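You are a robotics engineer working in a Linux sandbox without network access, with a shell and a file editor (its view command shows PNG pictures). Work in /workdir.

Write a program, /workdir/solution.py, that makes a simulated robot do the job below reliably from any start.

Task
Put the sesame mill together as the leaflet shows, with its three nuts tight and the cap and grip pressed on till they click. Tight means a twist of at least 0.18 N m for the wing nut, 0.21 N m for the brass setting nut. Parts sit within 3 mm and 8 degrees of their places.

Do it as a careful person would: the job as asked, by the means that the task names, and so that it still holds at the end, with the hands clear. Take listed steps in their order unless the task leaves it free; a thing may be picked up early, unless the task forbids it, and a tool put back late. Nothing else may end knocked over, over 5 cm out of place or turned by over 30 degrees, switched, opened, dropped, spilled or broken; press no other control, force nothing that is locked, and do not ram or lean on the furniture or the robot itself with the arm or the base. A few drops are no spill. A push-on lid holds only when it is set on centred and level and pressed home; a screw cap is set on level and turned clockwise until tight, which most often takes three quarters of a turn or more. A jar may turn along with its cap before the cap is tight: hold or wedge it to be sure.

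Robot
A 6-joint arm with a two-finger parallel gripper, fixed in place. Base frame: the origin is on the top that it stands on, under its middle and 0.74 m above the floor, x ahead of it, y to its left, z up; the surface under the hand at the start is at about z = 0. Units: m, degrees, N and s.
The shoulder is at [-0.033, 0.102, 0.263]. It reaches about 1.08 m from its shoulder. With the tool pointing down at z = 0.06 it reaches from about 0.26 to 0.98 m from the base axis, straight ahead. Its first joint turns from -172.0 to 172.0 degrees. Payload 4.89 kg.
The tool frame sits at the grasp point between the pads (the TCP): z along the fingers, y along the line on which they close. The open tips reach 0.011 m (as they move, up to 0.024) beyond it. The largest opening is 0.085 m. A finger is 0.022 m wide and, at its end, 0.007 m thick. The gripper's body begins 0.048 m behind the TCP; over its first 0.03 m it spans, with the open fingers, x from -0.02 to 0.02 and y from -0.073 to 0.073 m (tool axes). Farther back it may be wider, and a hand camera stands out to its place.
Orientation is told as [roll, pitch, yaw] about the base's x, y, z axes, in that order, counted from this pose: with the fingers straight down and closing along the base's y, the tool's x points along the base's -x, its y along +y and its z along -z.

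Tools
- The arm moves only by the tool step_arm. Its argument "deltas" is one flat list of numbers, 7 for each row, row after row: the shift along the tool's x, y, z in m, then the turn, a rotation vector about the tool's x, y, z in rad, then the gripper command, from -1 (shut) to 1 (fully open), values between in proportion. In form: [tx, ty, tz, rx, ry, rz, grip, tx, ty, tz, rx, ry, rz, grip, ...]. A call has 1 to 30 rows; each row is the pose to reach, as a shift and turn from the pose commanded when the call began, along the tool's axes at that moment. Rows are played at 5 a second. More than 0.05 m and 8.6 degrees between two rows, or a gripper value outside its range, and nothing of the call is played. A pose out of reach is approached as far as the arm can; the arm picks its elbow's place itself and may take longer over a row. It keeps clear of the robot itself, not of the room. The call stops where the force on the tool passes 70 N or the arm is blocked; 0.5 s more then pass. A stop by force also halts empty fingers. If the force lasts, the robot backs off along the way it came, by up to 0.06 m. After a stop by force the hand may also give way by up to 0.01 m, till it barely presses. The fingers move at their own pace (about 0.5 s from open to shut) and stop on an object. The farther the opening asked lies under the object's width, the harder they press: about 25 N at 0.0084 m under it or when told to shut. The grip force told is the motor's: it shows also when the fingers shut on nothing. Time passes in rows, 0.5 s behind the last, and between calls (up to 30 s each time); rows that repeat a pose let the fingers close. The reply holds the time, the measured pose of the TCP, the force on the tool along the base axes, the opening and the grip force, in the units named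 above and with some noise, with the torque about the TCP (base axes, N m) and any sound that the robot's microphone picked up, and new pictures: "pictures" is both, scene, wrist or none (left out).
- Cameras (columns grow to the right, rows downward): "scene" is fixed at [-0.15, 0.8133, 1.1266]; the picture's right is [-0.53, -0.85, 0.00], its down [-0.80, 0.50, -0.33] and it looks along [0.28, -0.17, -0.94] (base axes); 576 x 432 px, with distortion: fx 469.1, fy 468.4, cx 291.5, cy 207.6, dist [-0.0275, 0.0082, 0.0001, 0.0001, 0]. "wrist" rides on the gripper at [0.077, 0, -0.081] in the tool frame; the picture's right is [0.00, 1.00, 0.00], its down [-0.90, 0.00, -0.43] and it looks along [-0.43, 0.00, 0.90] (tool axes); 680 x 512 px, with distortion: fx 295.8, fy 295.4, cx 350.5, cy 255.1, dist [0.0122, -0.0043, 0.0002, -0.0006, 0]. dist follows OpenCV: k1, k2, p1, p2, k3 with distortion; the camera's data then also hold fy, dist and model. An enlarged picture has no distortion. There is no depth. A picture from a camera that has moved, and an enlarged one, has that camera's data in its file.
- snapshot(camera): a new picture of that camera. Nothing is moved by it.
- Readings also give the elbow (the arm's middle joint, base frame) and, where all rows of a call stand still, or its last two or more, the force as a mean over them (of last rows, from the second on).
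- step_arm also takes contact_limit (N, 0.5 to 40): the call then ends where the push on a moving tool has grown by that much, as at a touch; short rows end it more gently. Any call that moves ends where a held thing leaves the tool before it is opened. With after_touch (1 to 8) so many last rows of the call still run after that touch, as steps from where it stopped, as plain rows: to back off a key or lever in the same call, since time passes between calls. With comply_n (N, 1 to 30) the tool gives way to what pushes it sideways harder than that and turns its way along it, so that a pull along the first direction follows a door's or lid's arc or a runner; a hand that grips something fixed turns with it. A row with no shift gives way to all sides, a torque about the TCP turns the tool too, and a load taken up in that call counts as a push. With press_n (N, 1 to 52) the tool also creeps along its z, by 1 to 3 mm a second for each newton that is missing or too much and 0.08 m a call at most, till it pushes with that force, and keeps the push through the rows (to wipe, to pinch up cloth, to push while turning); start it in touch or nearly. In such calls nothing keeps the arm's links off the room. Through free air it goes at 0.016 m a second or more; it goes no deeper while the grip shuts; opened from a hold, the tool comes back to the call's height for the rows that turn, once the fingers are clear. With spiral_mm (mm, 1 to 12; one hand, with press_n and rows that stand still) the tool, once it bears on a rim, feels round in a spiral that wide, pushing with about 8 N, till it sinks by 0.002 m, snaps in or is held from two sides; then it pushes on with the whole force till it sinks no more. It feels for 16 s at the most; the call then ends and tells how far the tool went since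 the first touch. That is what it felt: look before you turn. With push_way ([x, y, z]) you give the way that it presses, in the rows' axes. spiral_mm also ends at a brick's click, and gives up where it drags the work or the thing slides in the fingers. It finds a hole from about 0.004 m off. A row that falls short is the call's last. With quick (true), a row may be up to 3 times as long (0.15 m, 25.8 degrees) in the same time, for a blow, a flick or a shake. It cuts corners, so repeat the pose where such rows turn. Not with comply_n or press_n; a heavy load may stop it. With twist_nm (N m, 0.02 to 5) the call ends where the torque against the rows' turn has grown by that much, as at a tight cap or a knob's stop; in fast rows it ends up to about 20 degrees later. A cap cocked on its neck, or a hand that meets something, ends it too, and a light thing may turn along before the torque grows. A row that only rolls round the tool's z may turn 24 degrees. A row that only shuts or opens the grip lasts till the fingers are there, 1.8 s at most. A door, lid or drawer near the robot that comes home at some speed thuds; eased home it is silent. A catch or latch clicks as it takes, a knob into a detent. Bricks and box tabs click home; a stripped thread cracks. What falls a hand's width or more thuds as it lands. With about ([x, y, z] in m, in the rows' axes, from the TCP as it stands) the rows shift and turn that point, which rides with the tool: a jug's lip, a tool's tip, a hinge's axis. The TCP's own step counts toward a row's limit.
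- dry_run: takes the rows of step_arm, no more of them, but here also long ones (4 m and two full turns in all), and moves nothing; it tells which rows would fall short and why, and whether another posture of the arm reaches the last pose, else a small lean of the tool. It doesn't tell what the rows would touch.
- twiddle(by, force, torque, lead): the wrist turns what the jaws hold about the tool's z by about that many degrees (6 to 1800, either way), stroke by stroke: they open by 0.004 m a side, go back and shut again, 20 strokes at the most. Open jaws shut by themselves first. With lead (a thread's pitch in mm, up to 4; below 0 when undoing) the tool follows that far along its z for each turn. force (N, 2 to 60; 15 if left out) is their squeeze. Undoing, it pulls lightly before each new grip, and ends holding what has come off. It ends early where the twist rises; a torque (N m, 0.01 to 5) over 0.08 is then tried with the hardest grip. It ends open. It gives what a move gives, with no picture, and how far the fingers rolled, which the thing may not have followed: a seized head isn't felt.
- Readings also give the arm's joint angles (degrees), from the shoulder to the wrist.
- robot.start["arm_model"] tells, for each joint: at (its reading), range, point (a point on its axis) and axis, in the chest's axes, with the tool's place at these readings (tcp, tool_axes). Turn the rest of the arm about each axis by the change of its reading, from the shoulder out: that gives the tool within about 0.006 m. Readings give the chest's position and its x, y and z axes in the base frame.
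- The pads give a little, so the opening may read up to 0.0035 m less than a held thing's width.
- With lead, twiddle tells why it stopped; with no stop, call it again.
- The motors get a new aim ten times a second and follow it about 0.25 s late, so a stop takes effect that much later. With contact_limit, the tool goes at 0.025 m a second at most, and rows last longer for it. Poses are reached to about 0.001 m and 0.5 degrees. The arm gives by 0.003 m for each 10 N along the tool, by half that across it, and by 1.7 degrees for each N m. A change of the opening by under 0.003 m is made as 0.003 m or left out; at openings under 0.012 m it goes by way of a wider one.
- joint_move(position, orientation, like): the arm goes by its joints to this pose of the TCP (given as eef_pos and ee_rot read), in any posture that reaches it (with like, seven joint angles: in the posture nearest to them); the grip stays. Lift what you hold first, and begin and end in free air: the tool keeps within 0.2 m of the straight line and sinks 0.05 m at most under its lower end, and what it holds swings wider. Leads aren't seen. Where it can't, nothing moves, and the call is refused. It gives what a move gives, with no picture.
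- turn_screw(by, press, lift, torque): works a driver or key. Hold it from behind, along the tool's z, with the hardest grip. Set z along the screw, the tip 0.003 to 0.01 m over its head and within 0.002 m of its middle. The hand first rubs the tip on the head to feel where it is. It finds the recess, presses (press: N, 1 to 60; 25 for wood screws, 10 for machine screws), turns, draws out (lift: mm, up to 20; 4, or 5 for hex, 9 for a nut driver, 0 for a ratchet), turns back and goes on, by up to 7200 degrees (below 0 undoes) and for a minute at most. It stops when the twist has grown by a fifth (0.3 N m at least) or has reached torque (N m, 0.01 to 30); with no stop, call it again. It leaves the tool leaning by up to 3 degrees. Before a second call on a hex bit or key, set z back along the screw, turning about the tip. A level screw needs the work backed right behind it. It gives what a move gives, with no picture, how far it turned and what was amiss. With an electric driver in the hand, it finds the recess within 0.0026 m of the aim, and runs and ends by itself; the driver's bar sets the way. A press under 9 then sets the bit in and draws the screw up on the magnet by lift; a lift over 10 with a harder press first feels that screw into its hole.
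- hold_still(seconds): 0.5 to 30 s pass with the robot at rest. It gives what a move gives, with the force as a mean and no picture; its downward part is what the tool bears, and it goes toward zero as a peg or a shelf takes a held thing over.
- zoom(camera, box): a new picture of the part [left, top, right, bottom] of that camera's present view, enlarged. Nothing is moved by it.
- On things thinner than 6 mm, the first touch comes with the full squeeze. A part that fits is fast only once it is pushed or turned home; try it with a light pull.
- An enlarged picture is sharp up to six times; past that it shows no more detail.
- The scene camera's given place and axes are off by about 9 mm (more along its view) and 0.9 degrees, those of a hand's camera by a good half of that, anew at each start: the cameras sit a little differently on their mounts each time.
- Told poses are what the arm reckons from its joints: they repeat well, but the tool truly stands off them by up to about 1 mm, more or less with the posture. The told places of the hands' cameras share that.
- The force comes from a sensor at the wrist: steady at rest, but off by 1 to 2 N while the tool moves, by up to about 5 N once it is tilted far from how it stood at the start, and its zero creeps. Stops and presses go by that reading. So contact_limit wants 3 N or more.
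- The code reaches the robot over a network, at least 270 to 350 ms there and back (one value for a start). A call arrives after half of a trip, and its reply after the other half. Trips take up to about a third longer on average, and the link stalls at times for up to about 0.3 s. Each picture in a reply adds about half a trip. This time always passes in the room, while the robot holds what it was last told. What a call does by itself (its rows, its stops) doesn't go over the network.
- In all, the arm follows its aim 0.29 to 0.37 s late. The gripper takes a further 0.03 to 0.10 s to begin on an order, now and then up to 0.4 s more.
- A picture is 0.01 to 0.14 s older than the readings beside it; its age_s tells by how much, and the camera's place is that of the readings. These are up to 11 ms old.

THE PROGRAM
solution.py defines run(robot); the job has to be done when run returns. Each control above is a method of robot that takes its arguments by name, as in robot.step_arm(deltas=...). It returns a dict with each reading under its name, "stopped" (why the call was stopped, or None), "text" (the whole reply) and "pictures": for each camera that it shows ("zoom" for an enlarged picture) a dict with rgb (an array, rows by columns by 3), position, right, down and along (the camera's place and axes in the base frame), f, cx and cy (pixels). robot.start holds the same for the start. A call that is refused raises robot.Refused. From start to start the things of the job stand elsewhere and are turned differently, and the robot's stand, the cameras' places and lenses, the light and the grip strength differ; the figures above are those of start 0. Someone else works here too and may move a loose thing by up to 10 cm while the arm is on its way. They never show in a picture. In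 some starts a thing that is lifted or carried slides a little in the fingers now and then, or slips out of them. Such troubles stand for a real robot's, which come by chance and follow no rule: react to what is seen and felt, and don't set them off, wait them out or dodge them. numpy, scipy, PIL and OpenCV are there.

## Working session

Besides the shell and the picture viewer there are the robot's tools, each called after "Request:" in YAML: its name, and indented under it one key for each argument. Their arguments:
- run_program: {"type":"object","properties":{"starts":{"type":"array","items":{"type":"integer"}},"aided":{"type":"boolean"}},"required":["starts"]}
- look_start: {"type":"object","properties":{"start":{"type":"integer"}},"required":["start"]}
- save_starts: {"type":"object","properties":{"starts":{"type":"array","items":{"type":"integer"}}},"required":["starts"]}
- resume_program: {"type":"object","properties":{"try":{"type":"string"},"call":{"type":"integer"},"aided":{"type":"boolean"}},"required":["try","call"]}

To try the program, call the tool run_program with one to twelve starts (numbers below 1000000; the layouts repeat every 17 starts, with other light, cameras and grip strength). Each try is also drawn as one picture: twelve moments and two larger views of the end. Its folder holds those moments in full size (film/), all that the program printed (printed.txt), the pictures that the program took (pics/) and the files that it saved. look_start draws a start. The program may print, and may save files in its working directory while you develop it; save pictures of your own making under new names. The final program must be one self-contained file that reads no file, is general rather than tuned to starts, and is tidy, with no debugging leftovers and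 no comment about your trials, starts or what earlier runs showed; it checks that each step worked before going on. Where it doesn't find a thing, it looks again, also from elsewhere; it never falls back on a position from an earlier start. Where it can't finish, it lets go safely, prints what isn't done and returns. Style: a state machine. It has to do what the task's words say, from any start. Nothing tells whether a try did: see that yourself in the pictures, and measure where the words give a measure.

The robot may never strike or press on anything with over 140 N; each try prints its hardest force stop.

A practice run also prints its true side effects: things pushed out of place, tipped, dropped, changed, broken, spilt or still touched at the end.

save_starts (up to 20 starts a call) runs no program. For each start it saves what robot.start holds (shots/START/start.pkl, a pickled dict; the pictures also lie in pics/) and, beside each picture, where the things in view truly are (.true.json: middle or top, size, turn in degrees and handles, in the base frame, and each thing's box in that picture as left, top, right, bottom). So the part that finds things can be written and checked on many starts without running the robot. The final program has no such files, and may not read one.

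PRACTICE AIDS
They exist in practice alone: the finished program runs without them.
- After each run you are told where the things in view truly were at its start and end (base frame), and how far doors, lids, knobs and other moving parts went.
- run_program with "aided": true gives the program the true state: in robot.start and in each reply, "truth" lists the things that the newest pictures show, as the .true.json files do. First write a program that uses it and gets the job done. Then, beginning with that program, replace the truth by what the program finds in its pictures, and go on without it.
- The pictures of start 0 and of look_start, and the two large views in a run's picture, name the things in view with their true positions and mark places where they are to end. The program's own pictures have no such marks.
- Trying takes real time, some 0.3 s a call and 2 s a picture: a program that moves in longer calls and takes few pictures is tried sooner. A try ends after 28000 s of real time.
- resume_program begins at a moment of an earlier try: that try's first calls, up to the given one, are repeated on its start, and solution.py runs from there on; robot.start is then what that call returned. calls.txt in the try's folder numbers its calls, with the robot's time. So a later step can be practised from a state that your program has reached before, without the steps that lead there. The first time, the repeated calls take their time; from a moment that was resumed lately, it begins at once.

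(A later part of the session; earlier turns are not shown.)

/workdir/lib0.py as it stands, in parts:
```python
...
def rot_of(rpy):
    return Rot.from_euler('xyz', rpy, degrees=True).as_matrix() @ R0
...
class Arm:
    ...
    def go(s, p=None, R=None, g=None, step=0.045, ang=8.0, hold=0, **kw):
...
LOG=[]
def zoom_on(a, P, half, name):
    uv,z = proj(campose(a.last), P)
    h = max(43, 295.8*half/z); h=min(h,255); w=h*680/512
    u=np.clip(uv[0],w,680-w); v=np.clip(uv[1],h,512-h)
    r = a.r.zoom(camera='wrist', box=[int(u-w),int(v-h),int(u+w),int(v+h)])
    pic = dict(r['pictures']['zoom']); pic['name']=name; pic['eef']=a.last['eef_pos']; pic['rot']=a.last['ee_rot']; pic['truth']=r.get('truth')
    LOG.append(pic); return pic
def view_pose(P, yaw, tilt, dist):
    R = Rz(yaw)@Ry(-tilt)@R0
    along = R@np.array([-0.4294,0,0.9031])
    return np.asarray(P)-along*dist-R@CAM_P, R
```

View /workdir/tmp/a.png

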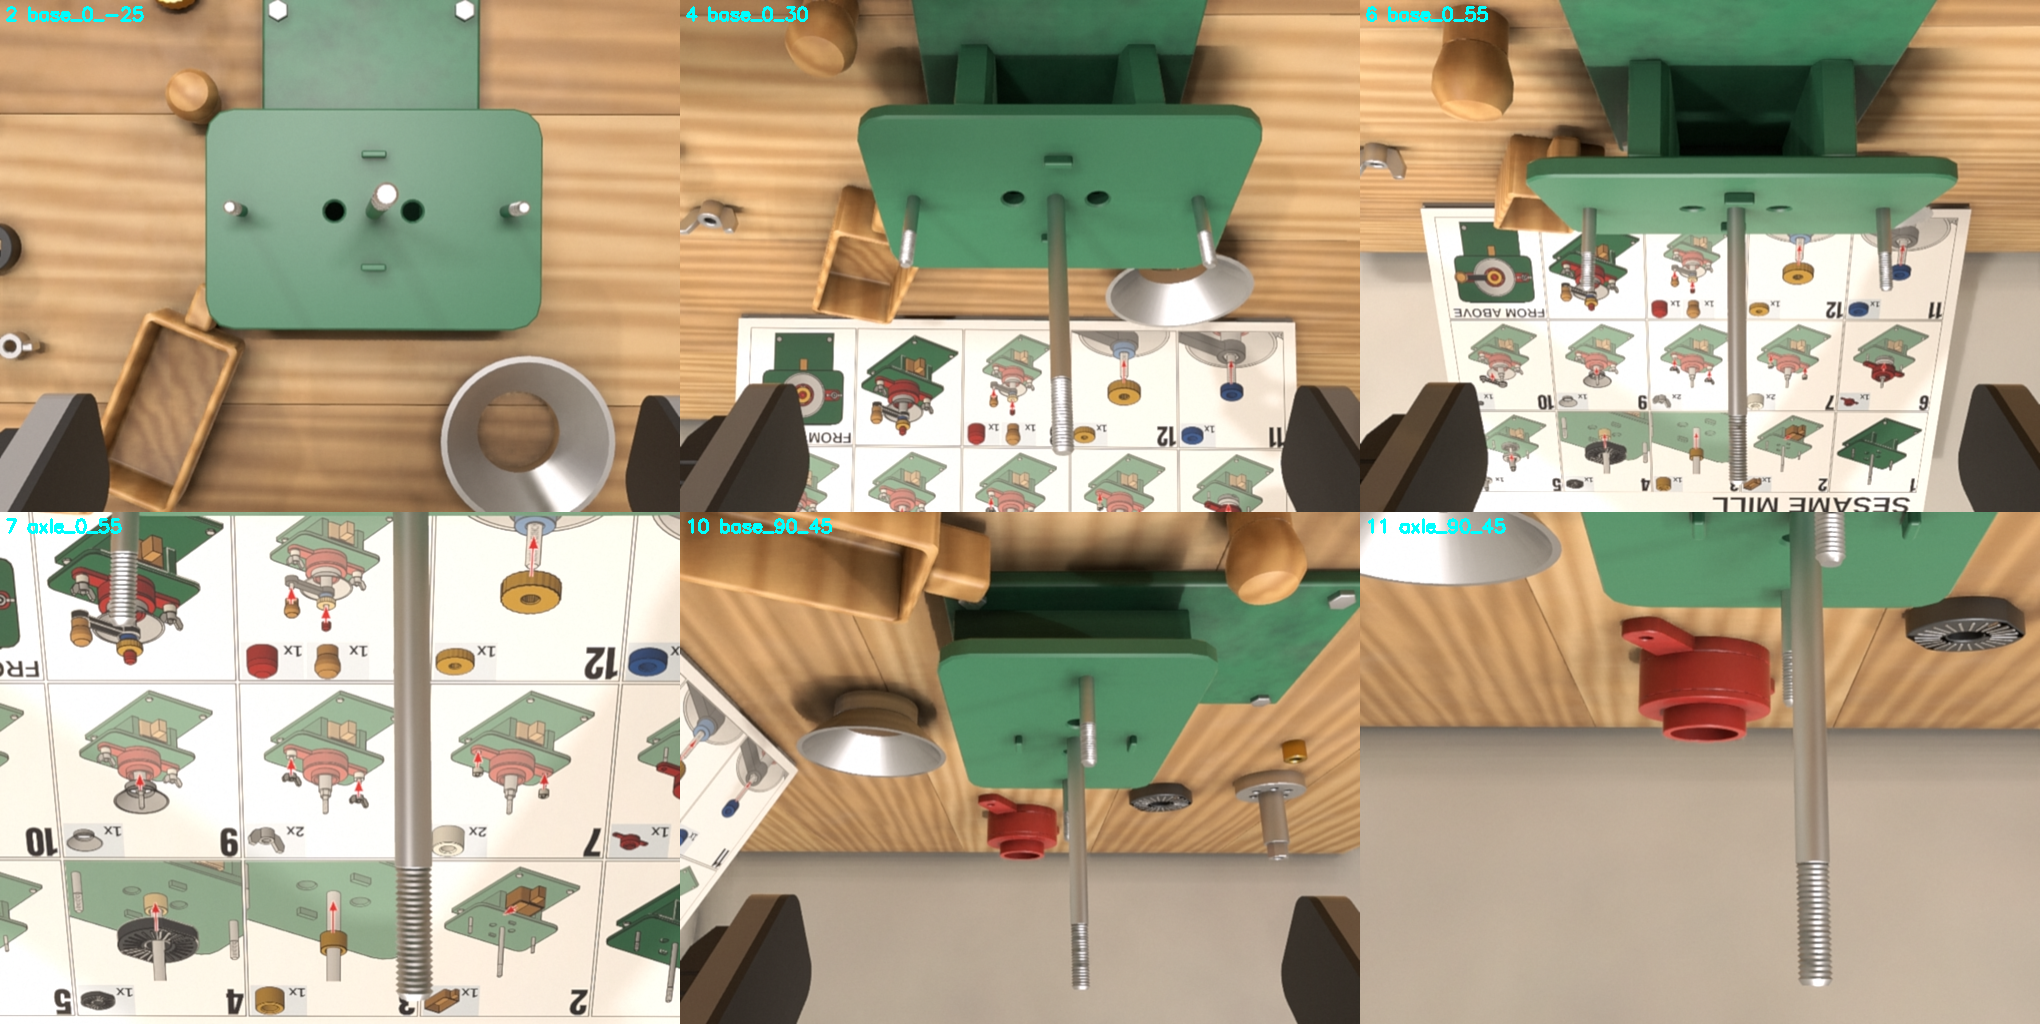

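View /workdir/tmp/b.png

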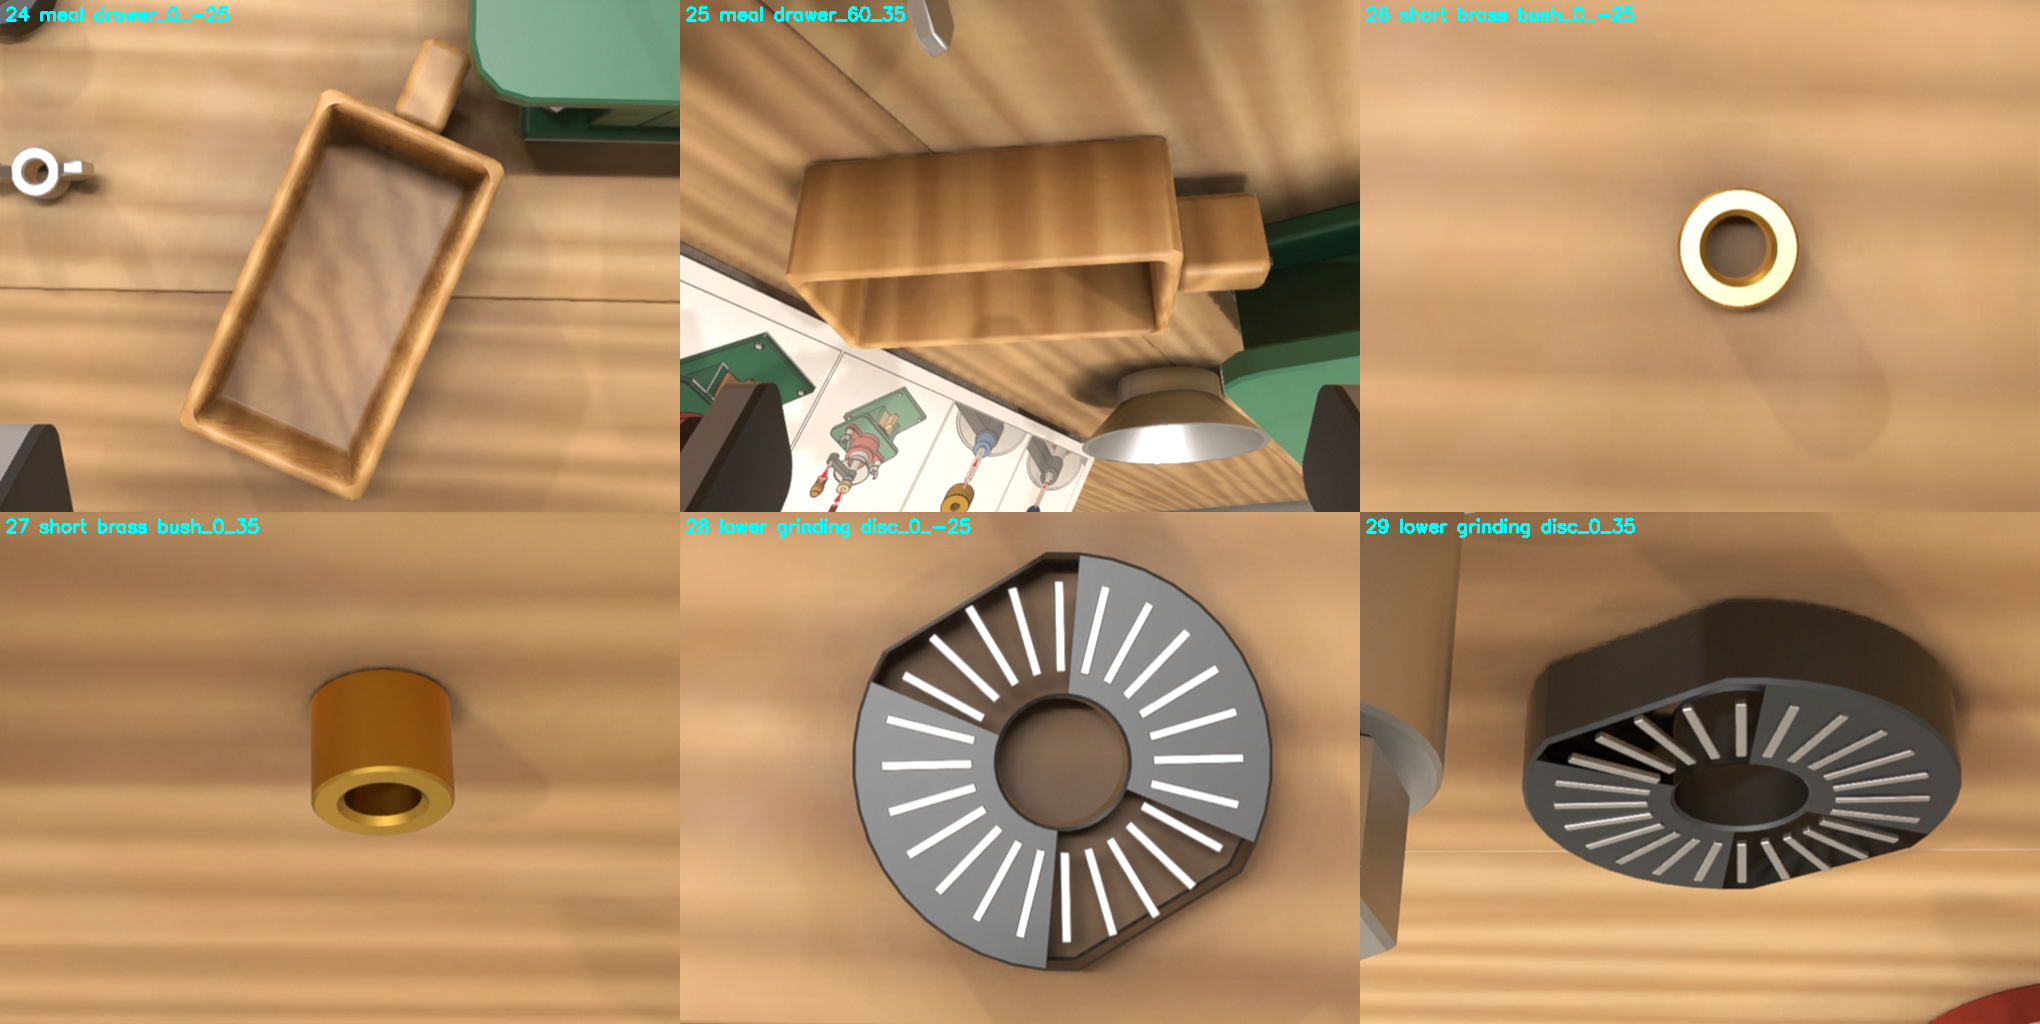

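View /workdir/tmp/c.png

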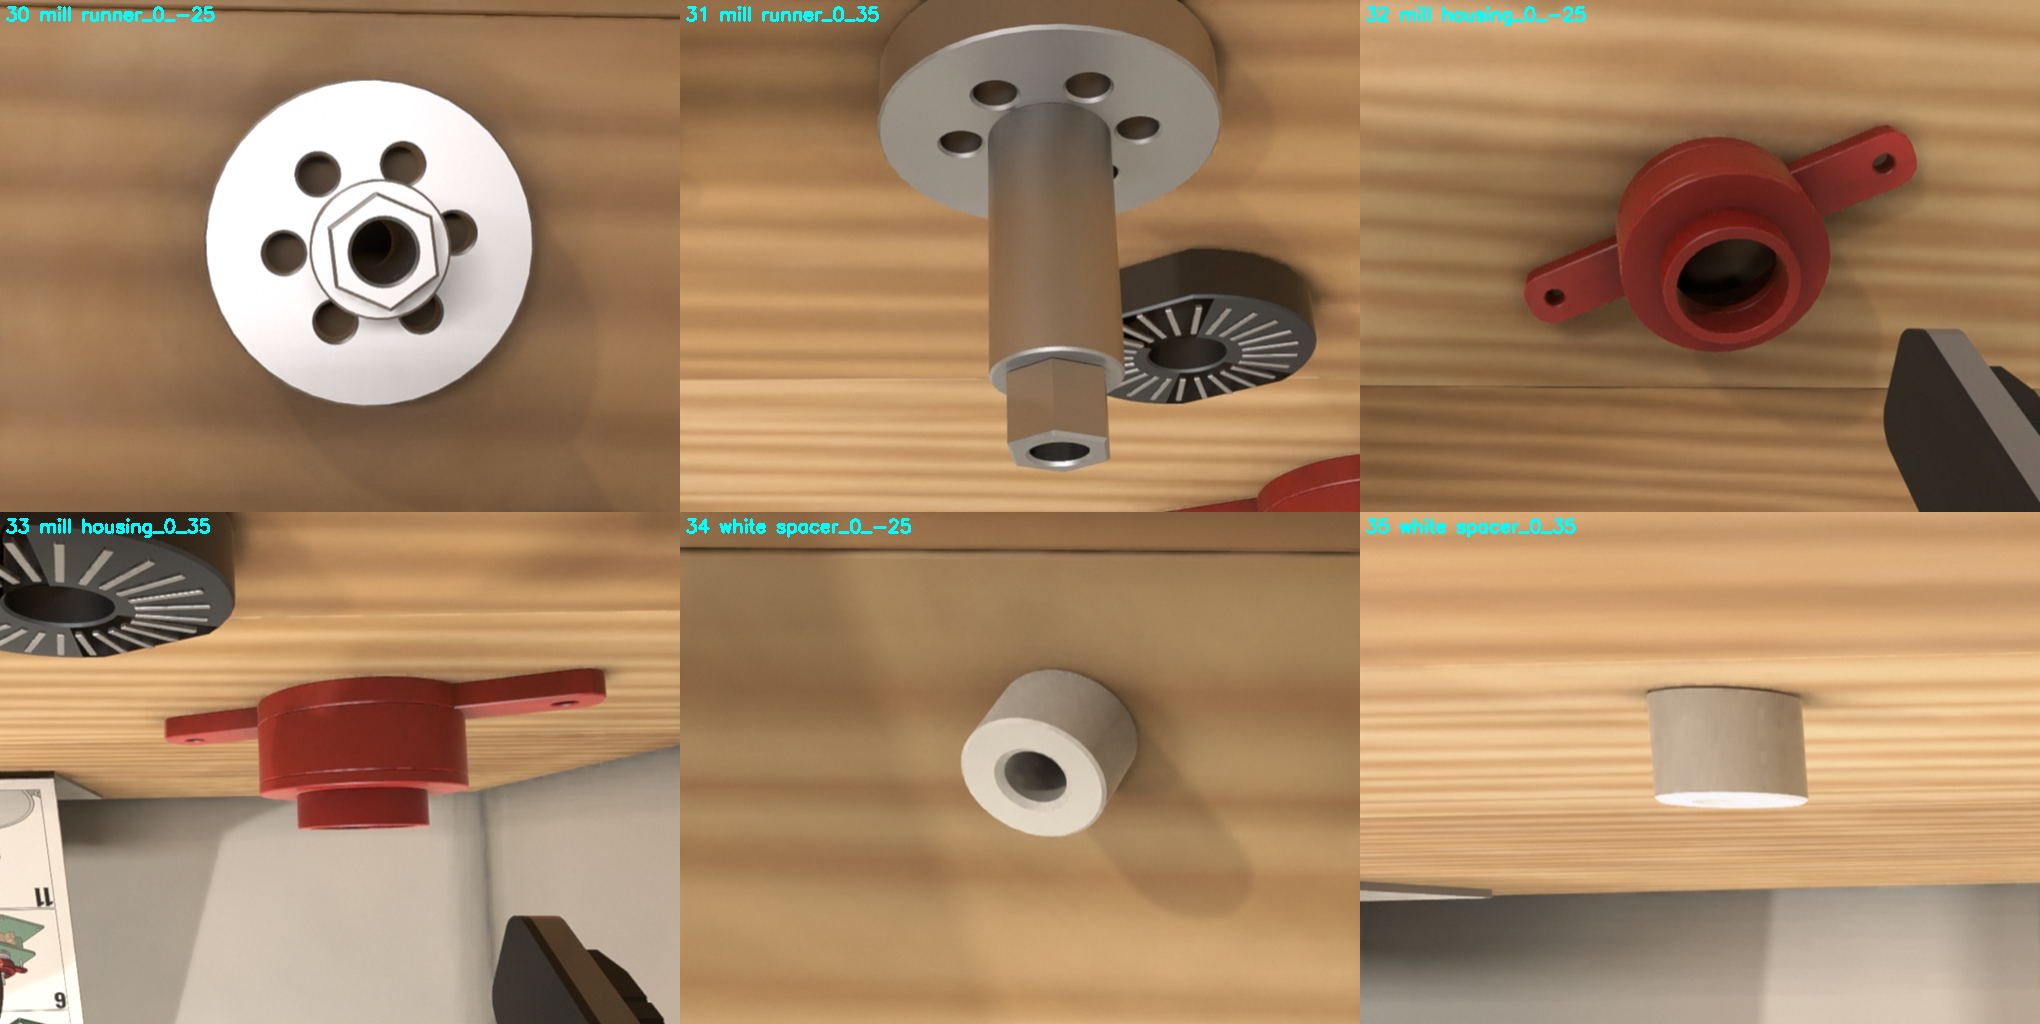

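View /workdir/tmp/d.png

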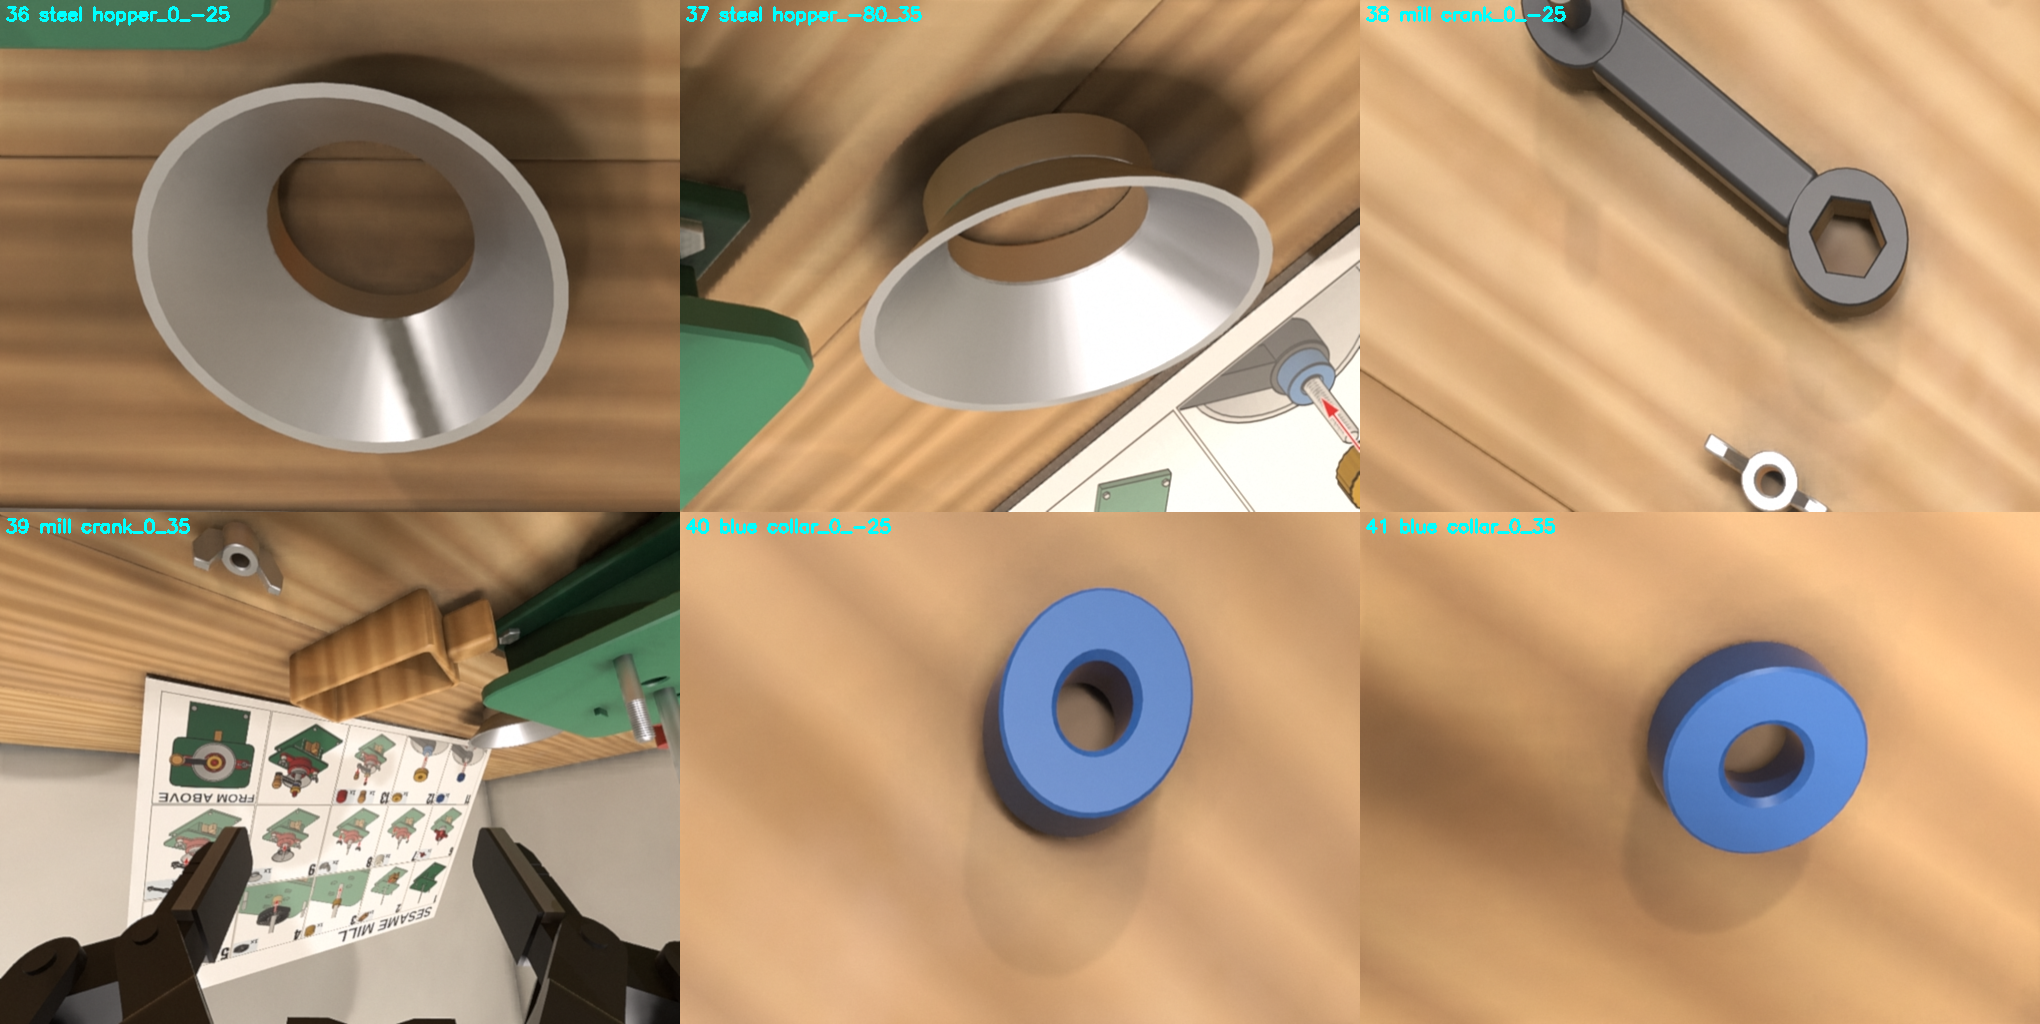

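View /workdir/tmp/e.png

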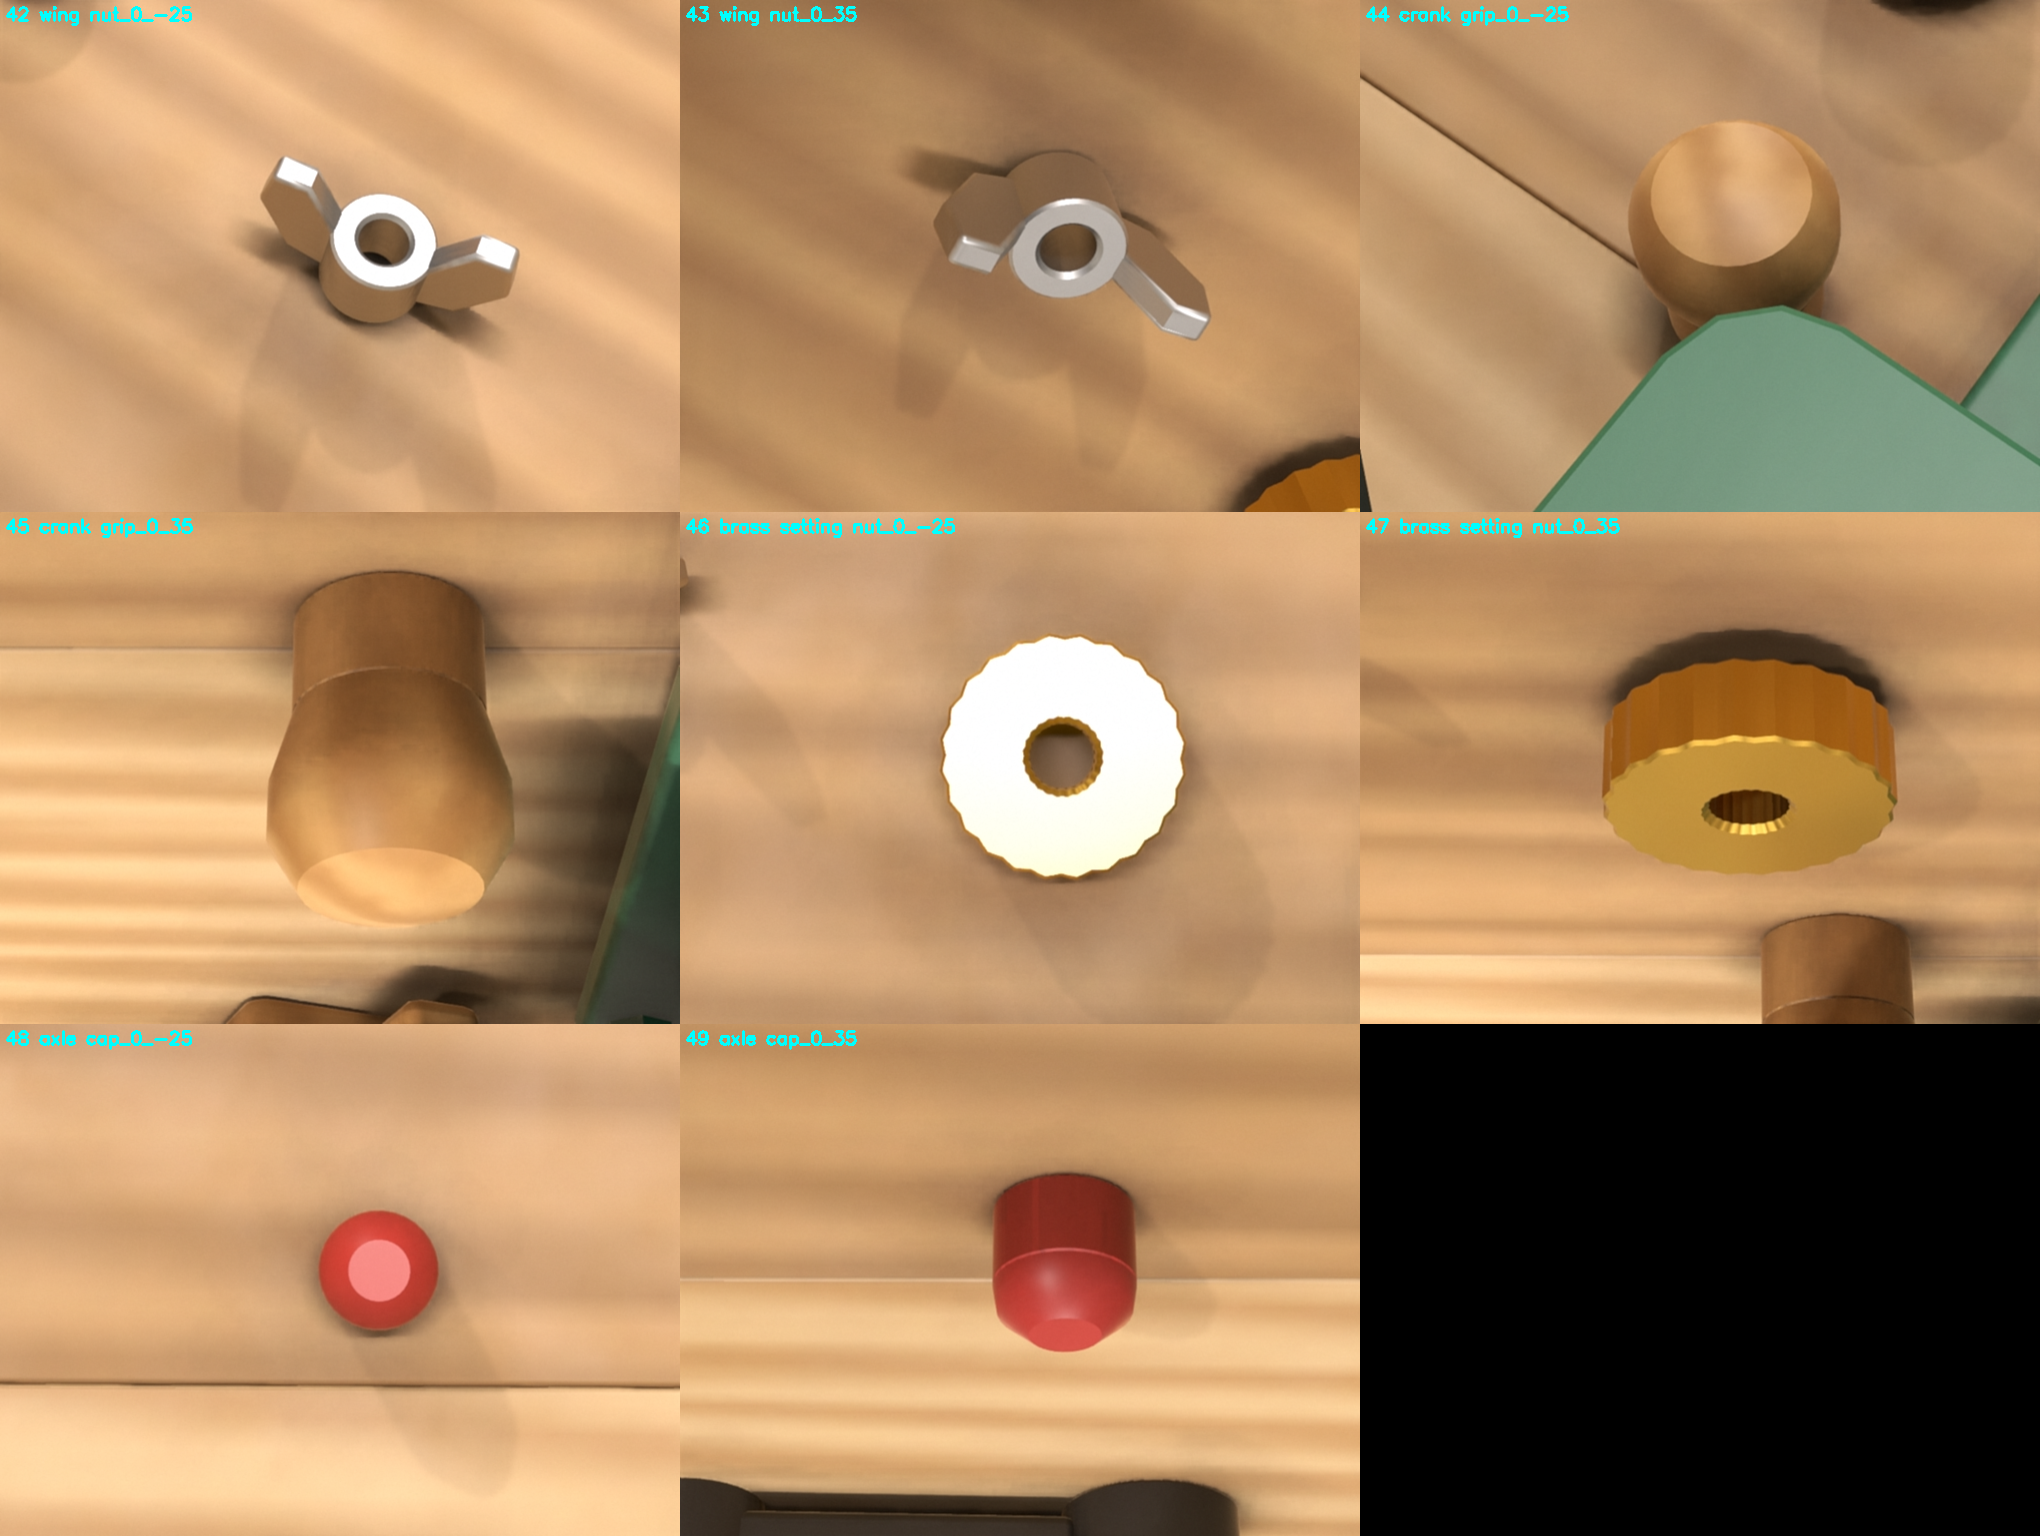

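```bash
cd /workdir; cat > ba.py <<'EOF'
import pickle,cv2,numpy as np,sys
from scipy.optimize import least_squares
from scipy.spatial.transform import Rotation as Rot
L=pickle.load(open('runs/005_start5/log.pkl','rb'))
for i,p in enumerate(L): print(i,p['name'],p['eef'],p['rot'],p['f'])
def camR(p):
    M=np.array([p['right'],p['down'],p['along']],float).T
    u,s,v=np.linalg.svd(M); return u@v
from lib0 import rot_of
for i in (0,2,4,8,12):
    p=L[i]; R=rot_of(p['rot']); print(R.T@(np.array(p['position'])-p['eef']), (R.T@camR(p)).round(4).T.tolist())
EOF
python3 ba.py
```

```text
0 base_0_0 [0.2174, 0.5901, 0.2601] [0.0, 0.0, -0.1] 642.6
1 axle_0_0 [0.2174, 0.5901, 0.2601] [0.0, 0.0, -0.1] 1091.8
2 base_0_-25 [0.3028, 0.5902, 0.2934] [0.0, 25.0, 0.0] 703.2
3 axle_0_-25 [0.3028, 0.5902, 0.2934] [0.0, 25.0, 0.0] 1191.1
4 base_0_30 [0.1299, 0.59, 0.2092] [0.0, -30.0, 0.0] 642.6
5 axle_0_30 [0.1299, 0.59, 0.2092] [0.0, -30.0, 0.0] 1157.4
6 base_0_55 [0.0842, 0.5895, 0.1367] [0.1, -55.0, -0.2] 640.9
7 axle_0_55 [0.0842, 0.5895, 0.1367] [0.1, -55.0, -0.2] 1243.0
8 base_60_0 [0.2435, 0.5451, 0.2597] [0.3, 0.0, 60.1] 640.5
9 axle_60_0 [0.2435, 0.5451, 0.2597] [0.3, 0.0, 60.1] 1084.2
10 base_90_45 [0.2692, 0.4191, 0.1677] [0.0, -45.1, 89.9] 640.6
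11 axle_90_45 [0.2692, 0.4191, 0.1677] [0.0, -45.1, 89.9] 1205.8
12 base_120_0 [0.2959, 0.5449, 0.2602] [0.3, 0.1, 120.0] 642.6
13 axle_120_0 [0.2959, 0.5449, 0.2602] [0.3, 0.1, 120.0] 1091.8
14 base_180_0 [0.3214, 0.59, 0.2598] [0.3, -0.2, 180.0] 640.9
15 axle_180_0 [0.3214, 0.59, 0.2598] [0.3, -0.2, 180.0] 1088.6
16 base_90_0 [0.2701, 0.5383, 0.2596] [0.0, -0.1, 90.3] 640.6
17 axle_90_0 [0.2701, 0.5383, 0.2596] [0.0, -0.1, 90.3] 1088.6
18 base_0_0 [0.2179, 0.5901, 0.2601] [0.0, 0.0, 0.2] 642.6
19 axle_0_0 [0.2179, 0.5901, 0.2601] [0.0, 0.0, 0.2] 1088.6
20 base_-60_0 [0.2437, 0.6349, 0.2599] [-0.2, -0.1, -60.0] 640.9
21 axle_-60_0 [0.2437, 0.6349, 0.2599] [-0.2, -0.1, -60.0] 1088.6
22 base_-90_30 [0.2681, 0.7276, 0.2082] [-0.4, -29.0, -88.7] 638.2
23 axle_-90_30 [0.2681, 0.7276, 0.2082] [-0.4, -29.0, -88.7] 1150.8
24 meal drawer_0_-25 [0.3795, 0.4947, 0.1464] [1.0, 25.4, 1.5] 838.8
25 meal drawer_60_35 [0.3147, 0.4386, 0.088] [1.0, -35.7, 60.5] 695.6
26 short brass bush_0_-25 [0.1147, 0.7392, 0.1417] [1.0, 25.0, 1.6] 1762.9
27 short brass bush_0_35 [0.0161, 0.7384, 0.0846] [1.3, -34.7, 0.3] 1764.6
28 lower grinding disc_0_-25 [0.1844, 0.86, 0.1427] [1.2, 25.3, 1.4] 1764.6
29 lower grinding disc_0_35 [0.086, 0.8596, 0.0849] [1.0, -34.7, 0.5] 1560.7
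30 mill runner_0_-25 [0.0996, 0.8245, 0.1689] [1.0, 25.3, 1.3] 1536.3
31 mill runner_0_35 [0.0015, 0.8238, 0.1119] [1.2, -34.6, 0.5] 1298.9
32 mill housing_0_-25 [0.2247, 0.8909, 0.166] [1.2, 1.3, 1.1] 744.2
33 mill housing_0_35 [0.158, 0.8915, 0.0744] [2.5, -58.4, -1.0] 666.2
34 white spacer_0_-25 [0.1955, 0.3327, 0.1229] [1.2, -10.5, 0.7] 1766.2
35 white spacer_0_35 [0.1076, 0.3321, 0.0774] [4.1, -70.5, -3.0] 1766.2
36 steel hopper_0_-25 [0.2651, 0.7751, 0.288] [1.0, -10.6, 0.7] 1764.6
37 steel hopper_-80_35 [0.2172, 0.8426, 0.2032] [21.0, -32.6, -58.3] 1762.9
38 mill crank_0_-25 [0.3762, 0.4793, 0.2131] [3.7, 7.9, 34.4] 1086.7
39 mill crank_0_35 [0.3097, 0.4408, 0.1293] [5.9, -51.8, 29.2] 299.1
40 blue collar_0_-25 [0.2276, 0.3839, 0.1509] [3.5, 7.9, 34.4] 1771.2
41 blue collar_0_35 [0.1118, 0.3095, 0.1057] [3.5, -4.5, 33.5] 1764.6
42 wing nut_0_-25 [0.1828, 0.4413, 0.1061] [6.2, 55.2, 39.0] 1749.8
43 wing nut_0_35 [0.0877, 0.3779, 0.1063] [3.7, -4.6, 33.7] 1762.9
44 crank grip_0_-25 [0.2341, 0.5709, 0.1283] [6.5, 55.3, 39.2] 1764.6
45 crank grip_0_35 [0.124, 0.5049, 0.0946] [0.0, -35.1, 0.0] 1762.9
46 brass setting nut_0_-25 [0.1539, 0.4906, 0.1412] [0.0, 25.0, -0.1] 1749.8
47 brass setting nut_0_35 [0.0556, 0.4905, 0.0834] [0.0, -34.9, 0.1] 1749.8
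48 axle cap_0_-25 [0.2112, 0.3738, 0.1423] [-0.1, 25.0, 0.1] 1762.9
49 axle cap_0_35 [0.1132, 0.3734, 0.0846] [0.0, -34.9, 0.1] 1762.9
[ 0.07710041  0.00016543 -0.0818    ] [[-0.0, 1.0, 0.0009], [-0.9027, 0.0004, -0.4302], [-0.4302, -0.0008, 0.9027]]
[ 0.07740629  0.0006     -0.08152494] [[-0.0, 1.0, 0.001], [-0.9027, 0.0004, -0.4302], [-0.4302, -0.0009, 0.9027]]
[ 0.07703433  0.0004     -0.08177262] [[-0.0003, 1.0, 0.0015], [-0.903, 0.0004, -0.4296], [-0.4296, -0.0015, 0.903]]
[ 0.07669087  0.0003938  -0.08169906] [[-0.0015, 1.0, 0.0005], [-0.9028, -0.0011, -0.43], [-0.43, -0.0011, 0.9028]]
[ 0.07631373  0.00029544 -0.0816665 ] [[-0.0007, 1.0, 0.0007], [-0.9028, -0.0004, -0.4301], [-0.4301, -0.0009, 0.9028]]
```

```bash
cd /workdir; cat lib0.py > solution.py; cat >> solution.py <<'EOF'
def run(robot):
    a = Arm(robot)
    def show(tag,r):
        print(tag, r['time'], ((np.array(r['eef_pos'])-a.p)*1000).round(2), np.degrees(Rot.from_matrix(rot_of(r['ee_rot'])@a.R.T).as_rotvec()).round(2), r['contact_force'], r['finger_gap'], r['gripper_force'])
    def camrel(r,p):
        R=rot_of(r['ee_rot']); print('   cam', (R.T@(np.array(p['position'])-r['eef_pos'])*1000).round(2), (R.T@np.array(p['along'])).round(4))
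    show('a',a.go([0.2,0.58,0.30]))
    for k in range(3): show('h',robot.hold_still(seconds=0.5))
    B=np.array([0.27,0.59,0.0])
    for yaw in (0,60,120,180,90,-30,-90):
        r=a.go([0.27,0.59,0.22],rot_of([0,0,yaw]),pictures='wrist'); show(f'yaw{yaw}',r); camrel(r,r['pictures']['wrist'])
        r=robot.hold_still(seconds=0.5); show('h',r)
        r=robot.hold_still(seconds=1.0); show('h',r); a.last=r
        p=zoom_on(a,B+[0,0,0.07],0.10,f'cal{yaw}'); camrel(r,p)
    for yaw,pos in ((0,[0.17,0.59,0.20]),(0,[0.20,0.59,0.32]),(0,[0.20,0.50,0.22]),(0,[0.20,0.68,0.22])):
        a.go(pos,rot_of([0,0,yaw])); r=robot.hold_still(seconds=1.0); show('h',r); a.last=r
        p=zoom_on(a,B+[0,0,0.07],0.11,f'cal{yaw}'); camrel(r,p)
    for yaw,tilt,dist in [(0,30,0.3),(0,55,0.3),(90,45,0.3),(60,30,0.3),(0,-25,0.33)]:
        p,R=view_pose(B+[0,0,0.08],yaw,tilt,dist)
        a.go([a.p[0],a.p[1],0.28]); a.go([p[0],p[1],0.28],R); a.go(p,R); r=robot.hold_still(seconds=1.0); show('h',r); a.last=r
        p=zoom_on(a,B+[0,0,0.08],0.11,f'cal{yaw}_{tilt}'); camrel(r,p)
    a.go([0.2,0.58,0.30],rot_of([0,0,0]))
    for d in ([0.0003,0,0],[0.0003,0,0],[-0.0003,0,0],[0,0.0003,0],[0,-0.0003,0],[0,0,0.0003],[0,0,-0.0003]):
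        show(f'small{d}',a.go(a.p+d))
    print(robot.dry_run(deltas=[-0.2,0.35,0.2,0,0,0,1]))
    r=a.go([0.4,0.92,0.2]); print(r['text'], r['stopped'], r.keys())
    r=robot.hold_still(seconds=0.5); a.p=np.array(r['eef_pos']); a.R=rot_of(r['ee_rot'])
    show('back',a.go([0.0,0.6,0.05],rot_of([0,0,0])))
    for g in (1,0.6,0.2,-0.2,-0.6,-0.8,-1):
        show(f'g{g}',a.go([0,0.6,0.035],g=g,hold=3))
        r=a.go([0,0.6,0.0],contact_limit=3,step=0.002); 
        show('touch',robot.hold_still(seconds=0.5))
    a.go([0,0.6,0.1])
    pickle.dump(LOG,open('log.pkl','wb'))
EOF
```

```text
(no output)
```

Request:
run_program:
  starts: [5]

```text
start 5: the program ran to its end; ended at 168 s after 103 calls; force stops 0; side effects: none; picture: runs/006_start5/film.png
truly, at the start (base frame, m): meal drawer middle [0.344, 0.494, 0.017], turned -112.0 degrees; short brass bush middle [0.083, 0.743, 0.007], turned -121.0 degrees; lower grinding disc middle [0.155, 0.863, 0.006], turned -58.0 degrees; mill runner middle [0.07, 0.829, 0.033], turned -82.0 degrees; mill housing middle [0.28, 0.937, 0.022], turned -64.0 degrees; white spacer middle [0.216, 0.236, 0.006], turned -76.0 degrees; white spacer middle [0.411, 0.251, 0.006], turned -97.0 degrees; steel hopper middle [0.369, 0.681, 0.016], turned -75.0 degrees; mill crank middle [0.267, 0.355, 0.012], turned -92.0 degrees; blue collar middle [0.08, 0.355, 0.004], turned -61.0 degrees; wing nut middle [0.098, 0.425, 0.01], turned -79.0 degrees; wing nut middle [0.323, 0.401, 0.01], turned -87.0 degrees; crank grip middle [0.188, 0.505, 0.018], turned -67.0 degrees; brass setting nut middle [0.12, 0.491, 0.007], turned -113.0 degrees; axle cap middle [0.177, 0.374, 0.008], turned -93.0 degrees; mill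 leaflet middle [0.55, 0.578, 0.133], turned -91.0 degrees
truly, at the end (base frame, m): meal drawer middle [0.344, 0.494, 0.017], turned -112.0 degrees; short brass bush middle [0.083, 0.743, 0.007], turned -121.0 degrees; lower grinding disc middle [0.155, 0.863, 0.006], turned -58.0 degrees; mill runner middle [0.07, 0.829, 0.033], turned -82.0 degrees; mill housing middle [0.28, 0.937, 0.022], turned -64.0 degrees; white spacer middle [0.411, 0.251, 0.006], turned -97.0 degrees; steel hopper middle [0.369, 0.681, 0.016], turned -75.0 degrees; mill crank middle [0.267, 0.355, 0.012], turned -92.0 degrees; blue collar middle [0.08, 0.355, 0.004], turned -61.0 degrees; wing nut middle [0.098, 0.425, 0.01], turned -79.0 degrees; wing nut middle [0.323, 0.401, 0.01], turned -87.0 degrees; crank grip middle [0.188, 0.505, 0.018], turned -67.0 degrees; brass setting nut middle [0.12, 0.491, 0.007], turned -113.0 degrees; axle cap middle [0.177, 0.374, 0.008], turned -93.0 degrees
.591]
joints allow a turn about the tool's z of: [90.0, -250.0]
chest position: [-0.0, -0.0001, 0.2629]
chest axes: [[1.0, 0.0, 0.0], [0.0, 1.0, 0.0], [0.0, 0.0, 1.0]]
stopped in row 8: the force on the tool changed by as much as was asked; the commanded pose now lies on the row's line, as far along as the tool got
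touch 149.3 [ 0.  -0.1  0. ] [0. 0. 0.] [-0.7, 0.3, 0.5] 0.034 0.0
g-0.6 151.1 [-0.5 -0.2  0.1] [0. 0. 0.] [0.1, 0.3, -0.4] 0.0168 0.1
STOP time: 153.5
eef_pos: [-0.0005, 0.5997, 0.0243]
ee_rot: [0.0, -0.1, -0.3]
contact_force: [-0.5, 1.1, 0.9]
torque: [-0.16, -0.09, 0.01]
finger_gap: 0.0168
gripper_force: 0.0
joint angles: [83.0, 39.3, 0.0, 106.8, 146.1, 90.1, 83.3]
elbow: [0.086, 0.2678, 0.592]
joints allow a turn about the tool's z of: [90.0, -250.0]
chest position: [-0.0, -0.0001, 0.2629]
chest axes: [[1.0, 0.0, 0.0], [0.0, 1.0, 0.0], [0.0, 0.0, 1.0]]
stopped in row 8: the force on the tool changed by as much as was asked; the commanded pose now lies on the row's line, as far along as the tool got
touch 154.8 [-0.1  0.   0. ] [0. 0. 0.] [-0.4, 1.0, 0.8] 0.0168 0.1
g-0.8 156.6 [-0.1 -0.3 -0.1] [0. 0. 0.] [-0.1, 0.3, 0.0] 0.0075 0.0
STOP time: 159.0
eef_pos: [-0.0001, 0.5999, 0.0243]
ee_rot: [-0.1, -0.1, -0.3]
contact_force: [-0.7, 1.1, 1.4]
torque: [-0.18, -0.11, 0.02]
finger_gap: 0.0075
gripper_force: 0.1
joint angles: [82.9, 39.3, 0.0, 106.8, 146.1, 90.1, 83.3]
elbow: [0.0862, 0.2679, 0.5921]
joints allow a turn about the tool's z of: [90.0, -250.0]
chest position: [-0.0, -0.0001, 0.2629]
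chest axes: [[1.0, 0.0, 0.0], [0.0, 1.0, 0.0], [0.0, 0.0, 1.0]]
stopped in row 8: the force on the tool changed by as much as was asked; the commanded pose now lies on the row's line, as far along as the tool got
touch 160.3 [0. 0. 0.] [ 0.1 -0.   0. ] [-0.6, 1.1, 1.2] 0.0075 0.2
g-1 162.1 [-0.1  0.2 -0.5] [0. 0. 0.] [-0.6, 0.6, 0.1] 0.0 19.6
STOP time: 164.5
eef_pos: [-0.0, 0.6, 0.0239]
ee_rot: [-0.1, -0.1, -0.3]
contact_force: [0.4, 0.1, 1.2]
torque: [-0.02, 0.06, 0.0]
finger_gap: 0.0
gripper_force: 19.5
joint angles: [82.9, 39.4, 0.0, 106.7, 146.0, 90.1, 83.3]
elbow: [0.086, 0.2688, 0.591]
joints allow a turn about the tool's z of: [90.0, -250.0]
chest position: [-0.0, -0.0001, 0.2629]
chest axes: [[1.0, 0.0, 0.0], [0.0, 1.0, 0.0], [0.0, 0.0, 1.0]]
stopped in row 8: the force on the tool changed by as much as was asked; the commanded pose now lies on the row's line, as far along as the tool got
touch 165.8 [0. 0. 0.] [0. 0. 0.] [0.2, 0.0, 0.7] 0.0 18.8
```

Request:
save_starts:
  starts: [17,18,19,20,21,22,23,24,25,26,27,28,29,30,31,32,33,42,59]

```text
shots/17: start.pkl, pics/000_scene.true.json, pics/000_wrist.true.json
shots/18: start.pkl, pics/000_scene.true.json, pics/000_wrist.true.json
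shots/19: start.pkl, pics/000_scene.true.json, pics/000_wrist.true.json
shots/20: start.pkl, pics/000_scene.true.json, pics/000_wrist.true.json
shots/21: start.pkl, pics/000_scene.true.json, pics/000_wrist.true.json
shots/22: start.pkl, pics/000_scene.true.json, pics/000_wrist.true.json
shots/23: start.pkl, pics/000_scene.true.json, pics/000_wrist.true.json
shots/24: start.pkl, pics/000_scene.true.json, pics/000_wrist.true.json
shots/25: start.pkl, pics/000_scene.true.json, pics/000_wrist.true.json
shots/26: start.pkl, pics/000_scene.true.json, pics/000_wrist.true.json
shots/27: start.pkl, pics/000_scene.true.json, pics/000_wrist.true.json
shots/28: start.pkl, pics/000_scene.true.json, pics/000_wrist.true.json
shots/29: start.pkl, pics/000_scene.true.json, pics/000_wrist.true.json
shots/30: start.pkl, pics/000_scene.true.json, pics/000_wrist.true.json
shots/31: start.pkl, pics/000_scene.true.json, pics/000_wrist.true.json
shots/32: start.pkl, pics/000_scene.true.json, pics/000_wrist.true.json
shots/33: start.pkl, pics/000_scene.true.json, pics/000_wrist.true.json
shots/42: start.pkl, pics/000_scene.true.json, pics/000_wrist.true.json
shots/59: start.pkl, pics/000_scene.true.json, pics/000_wrist.true.json
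```

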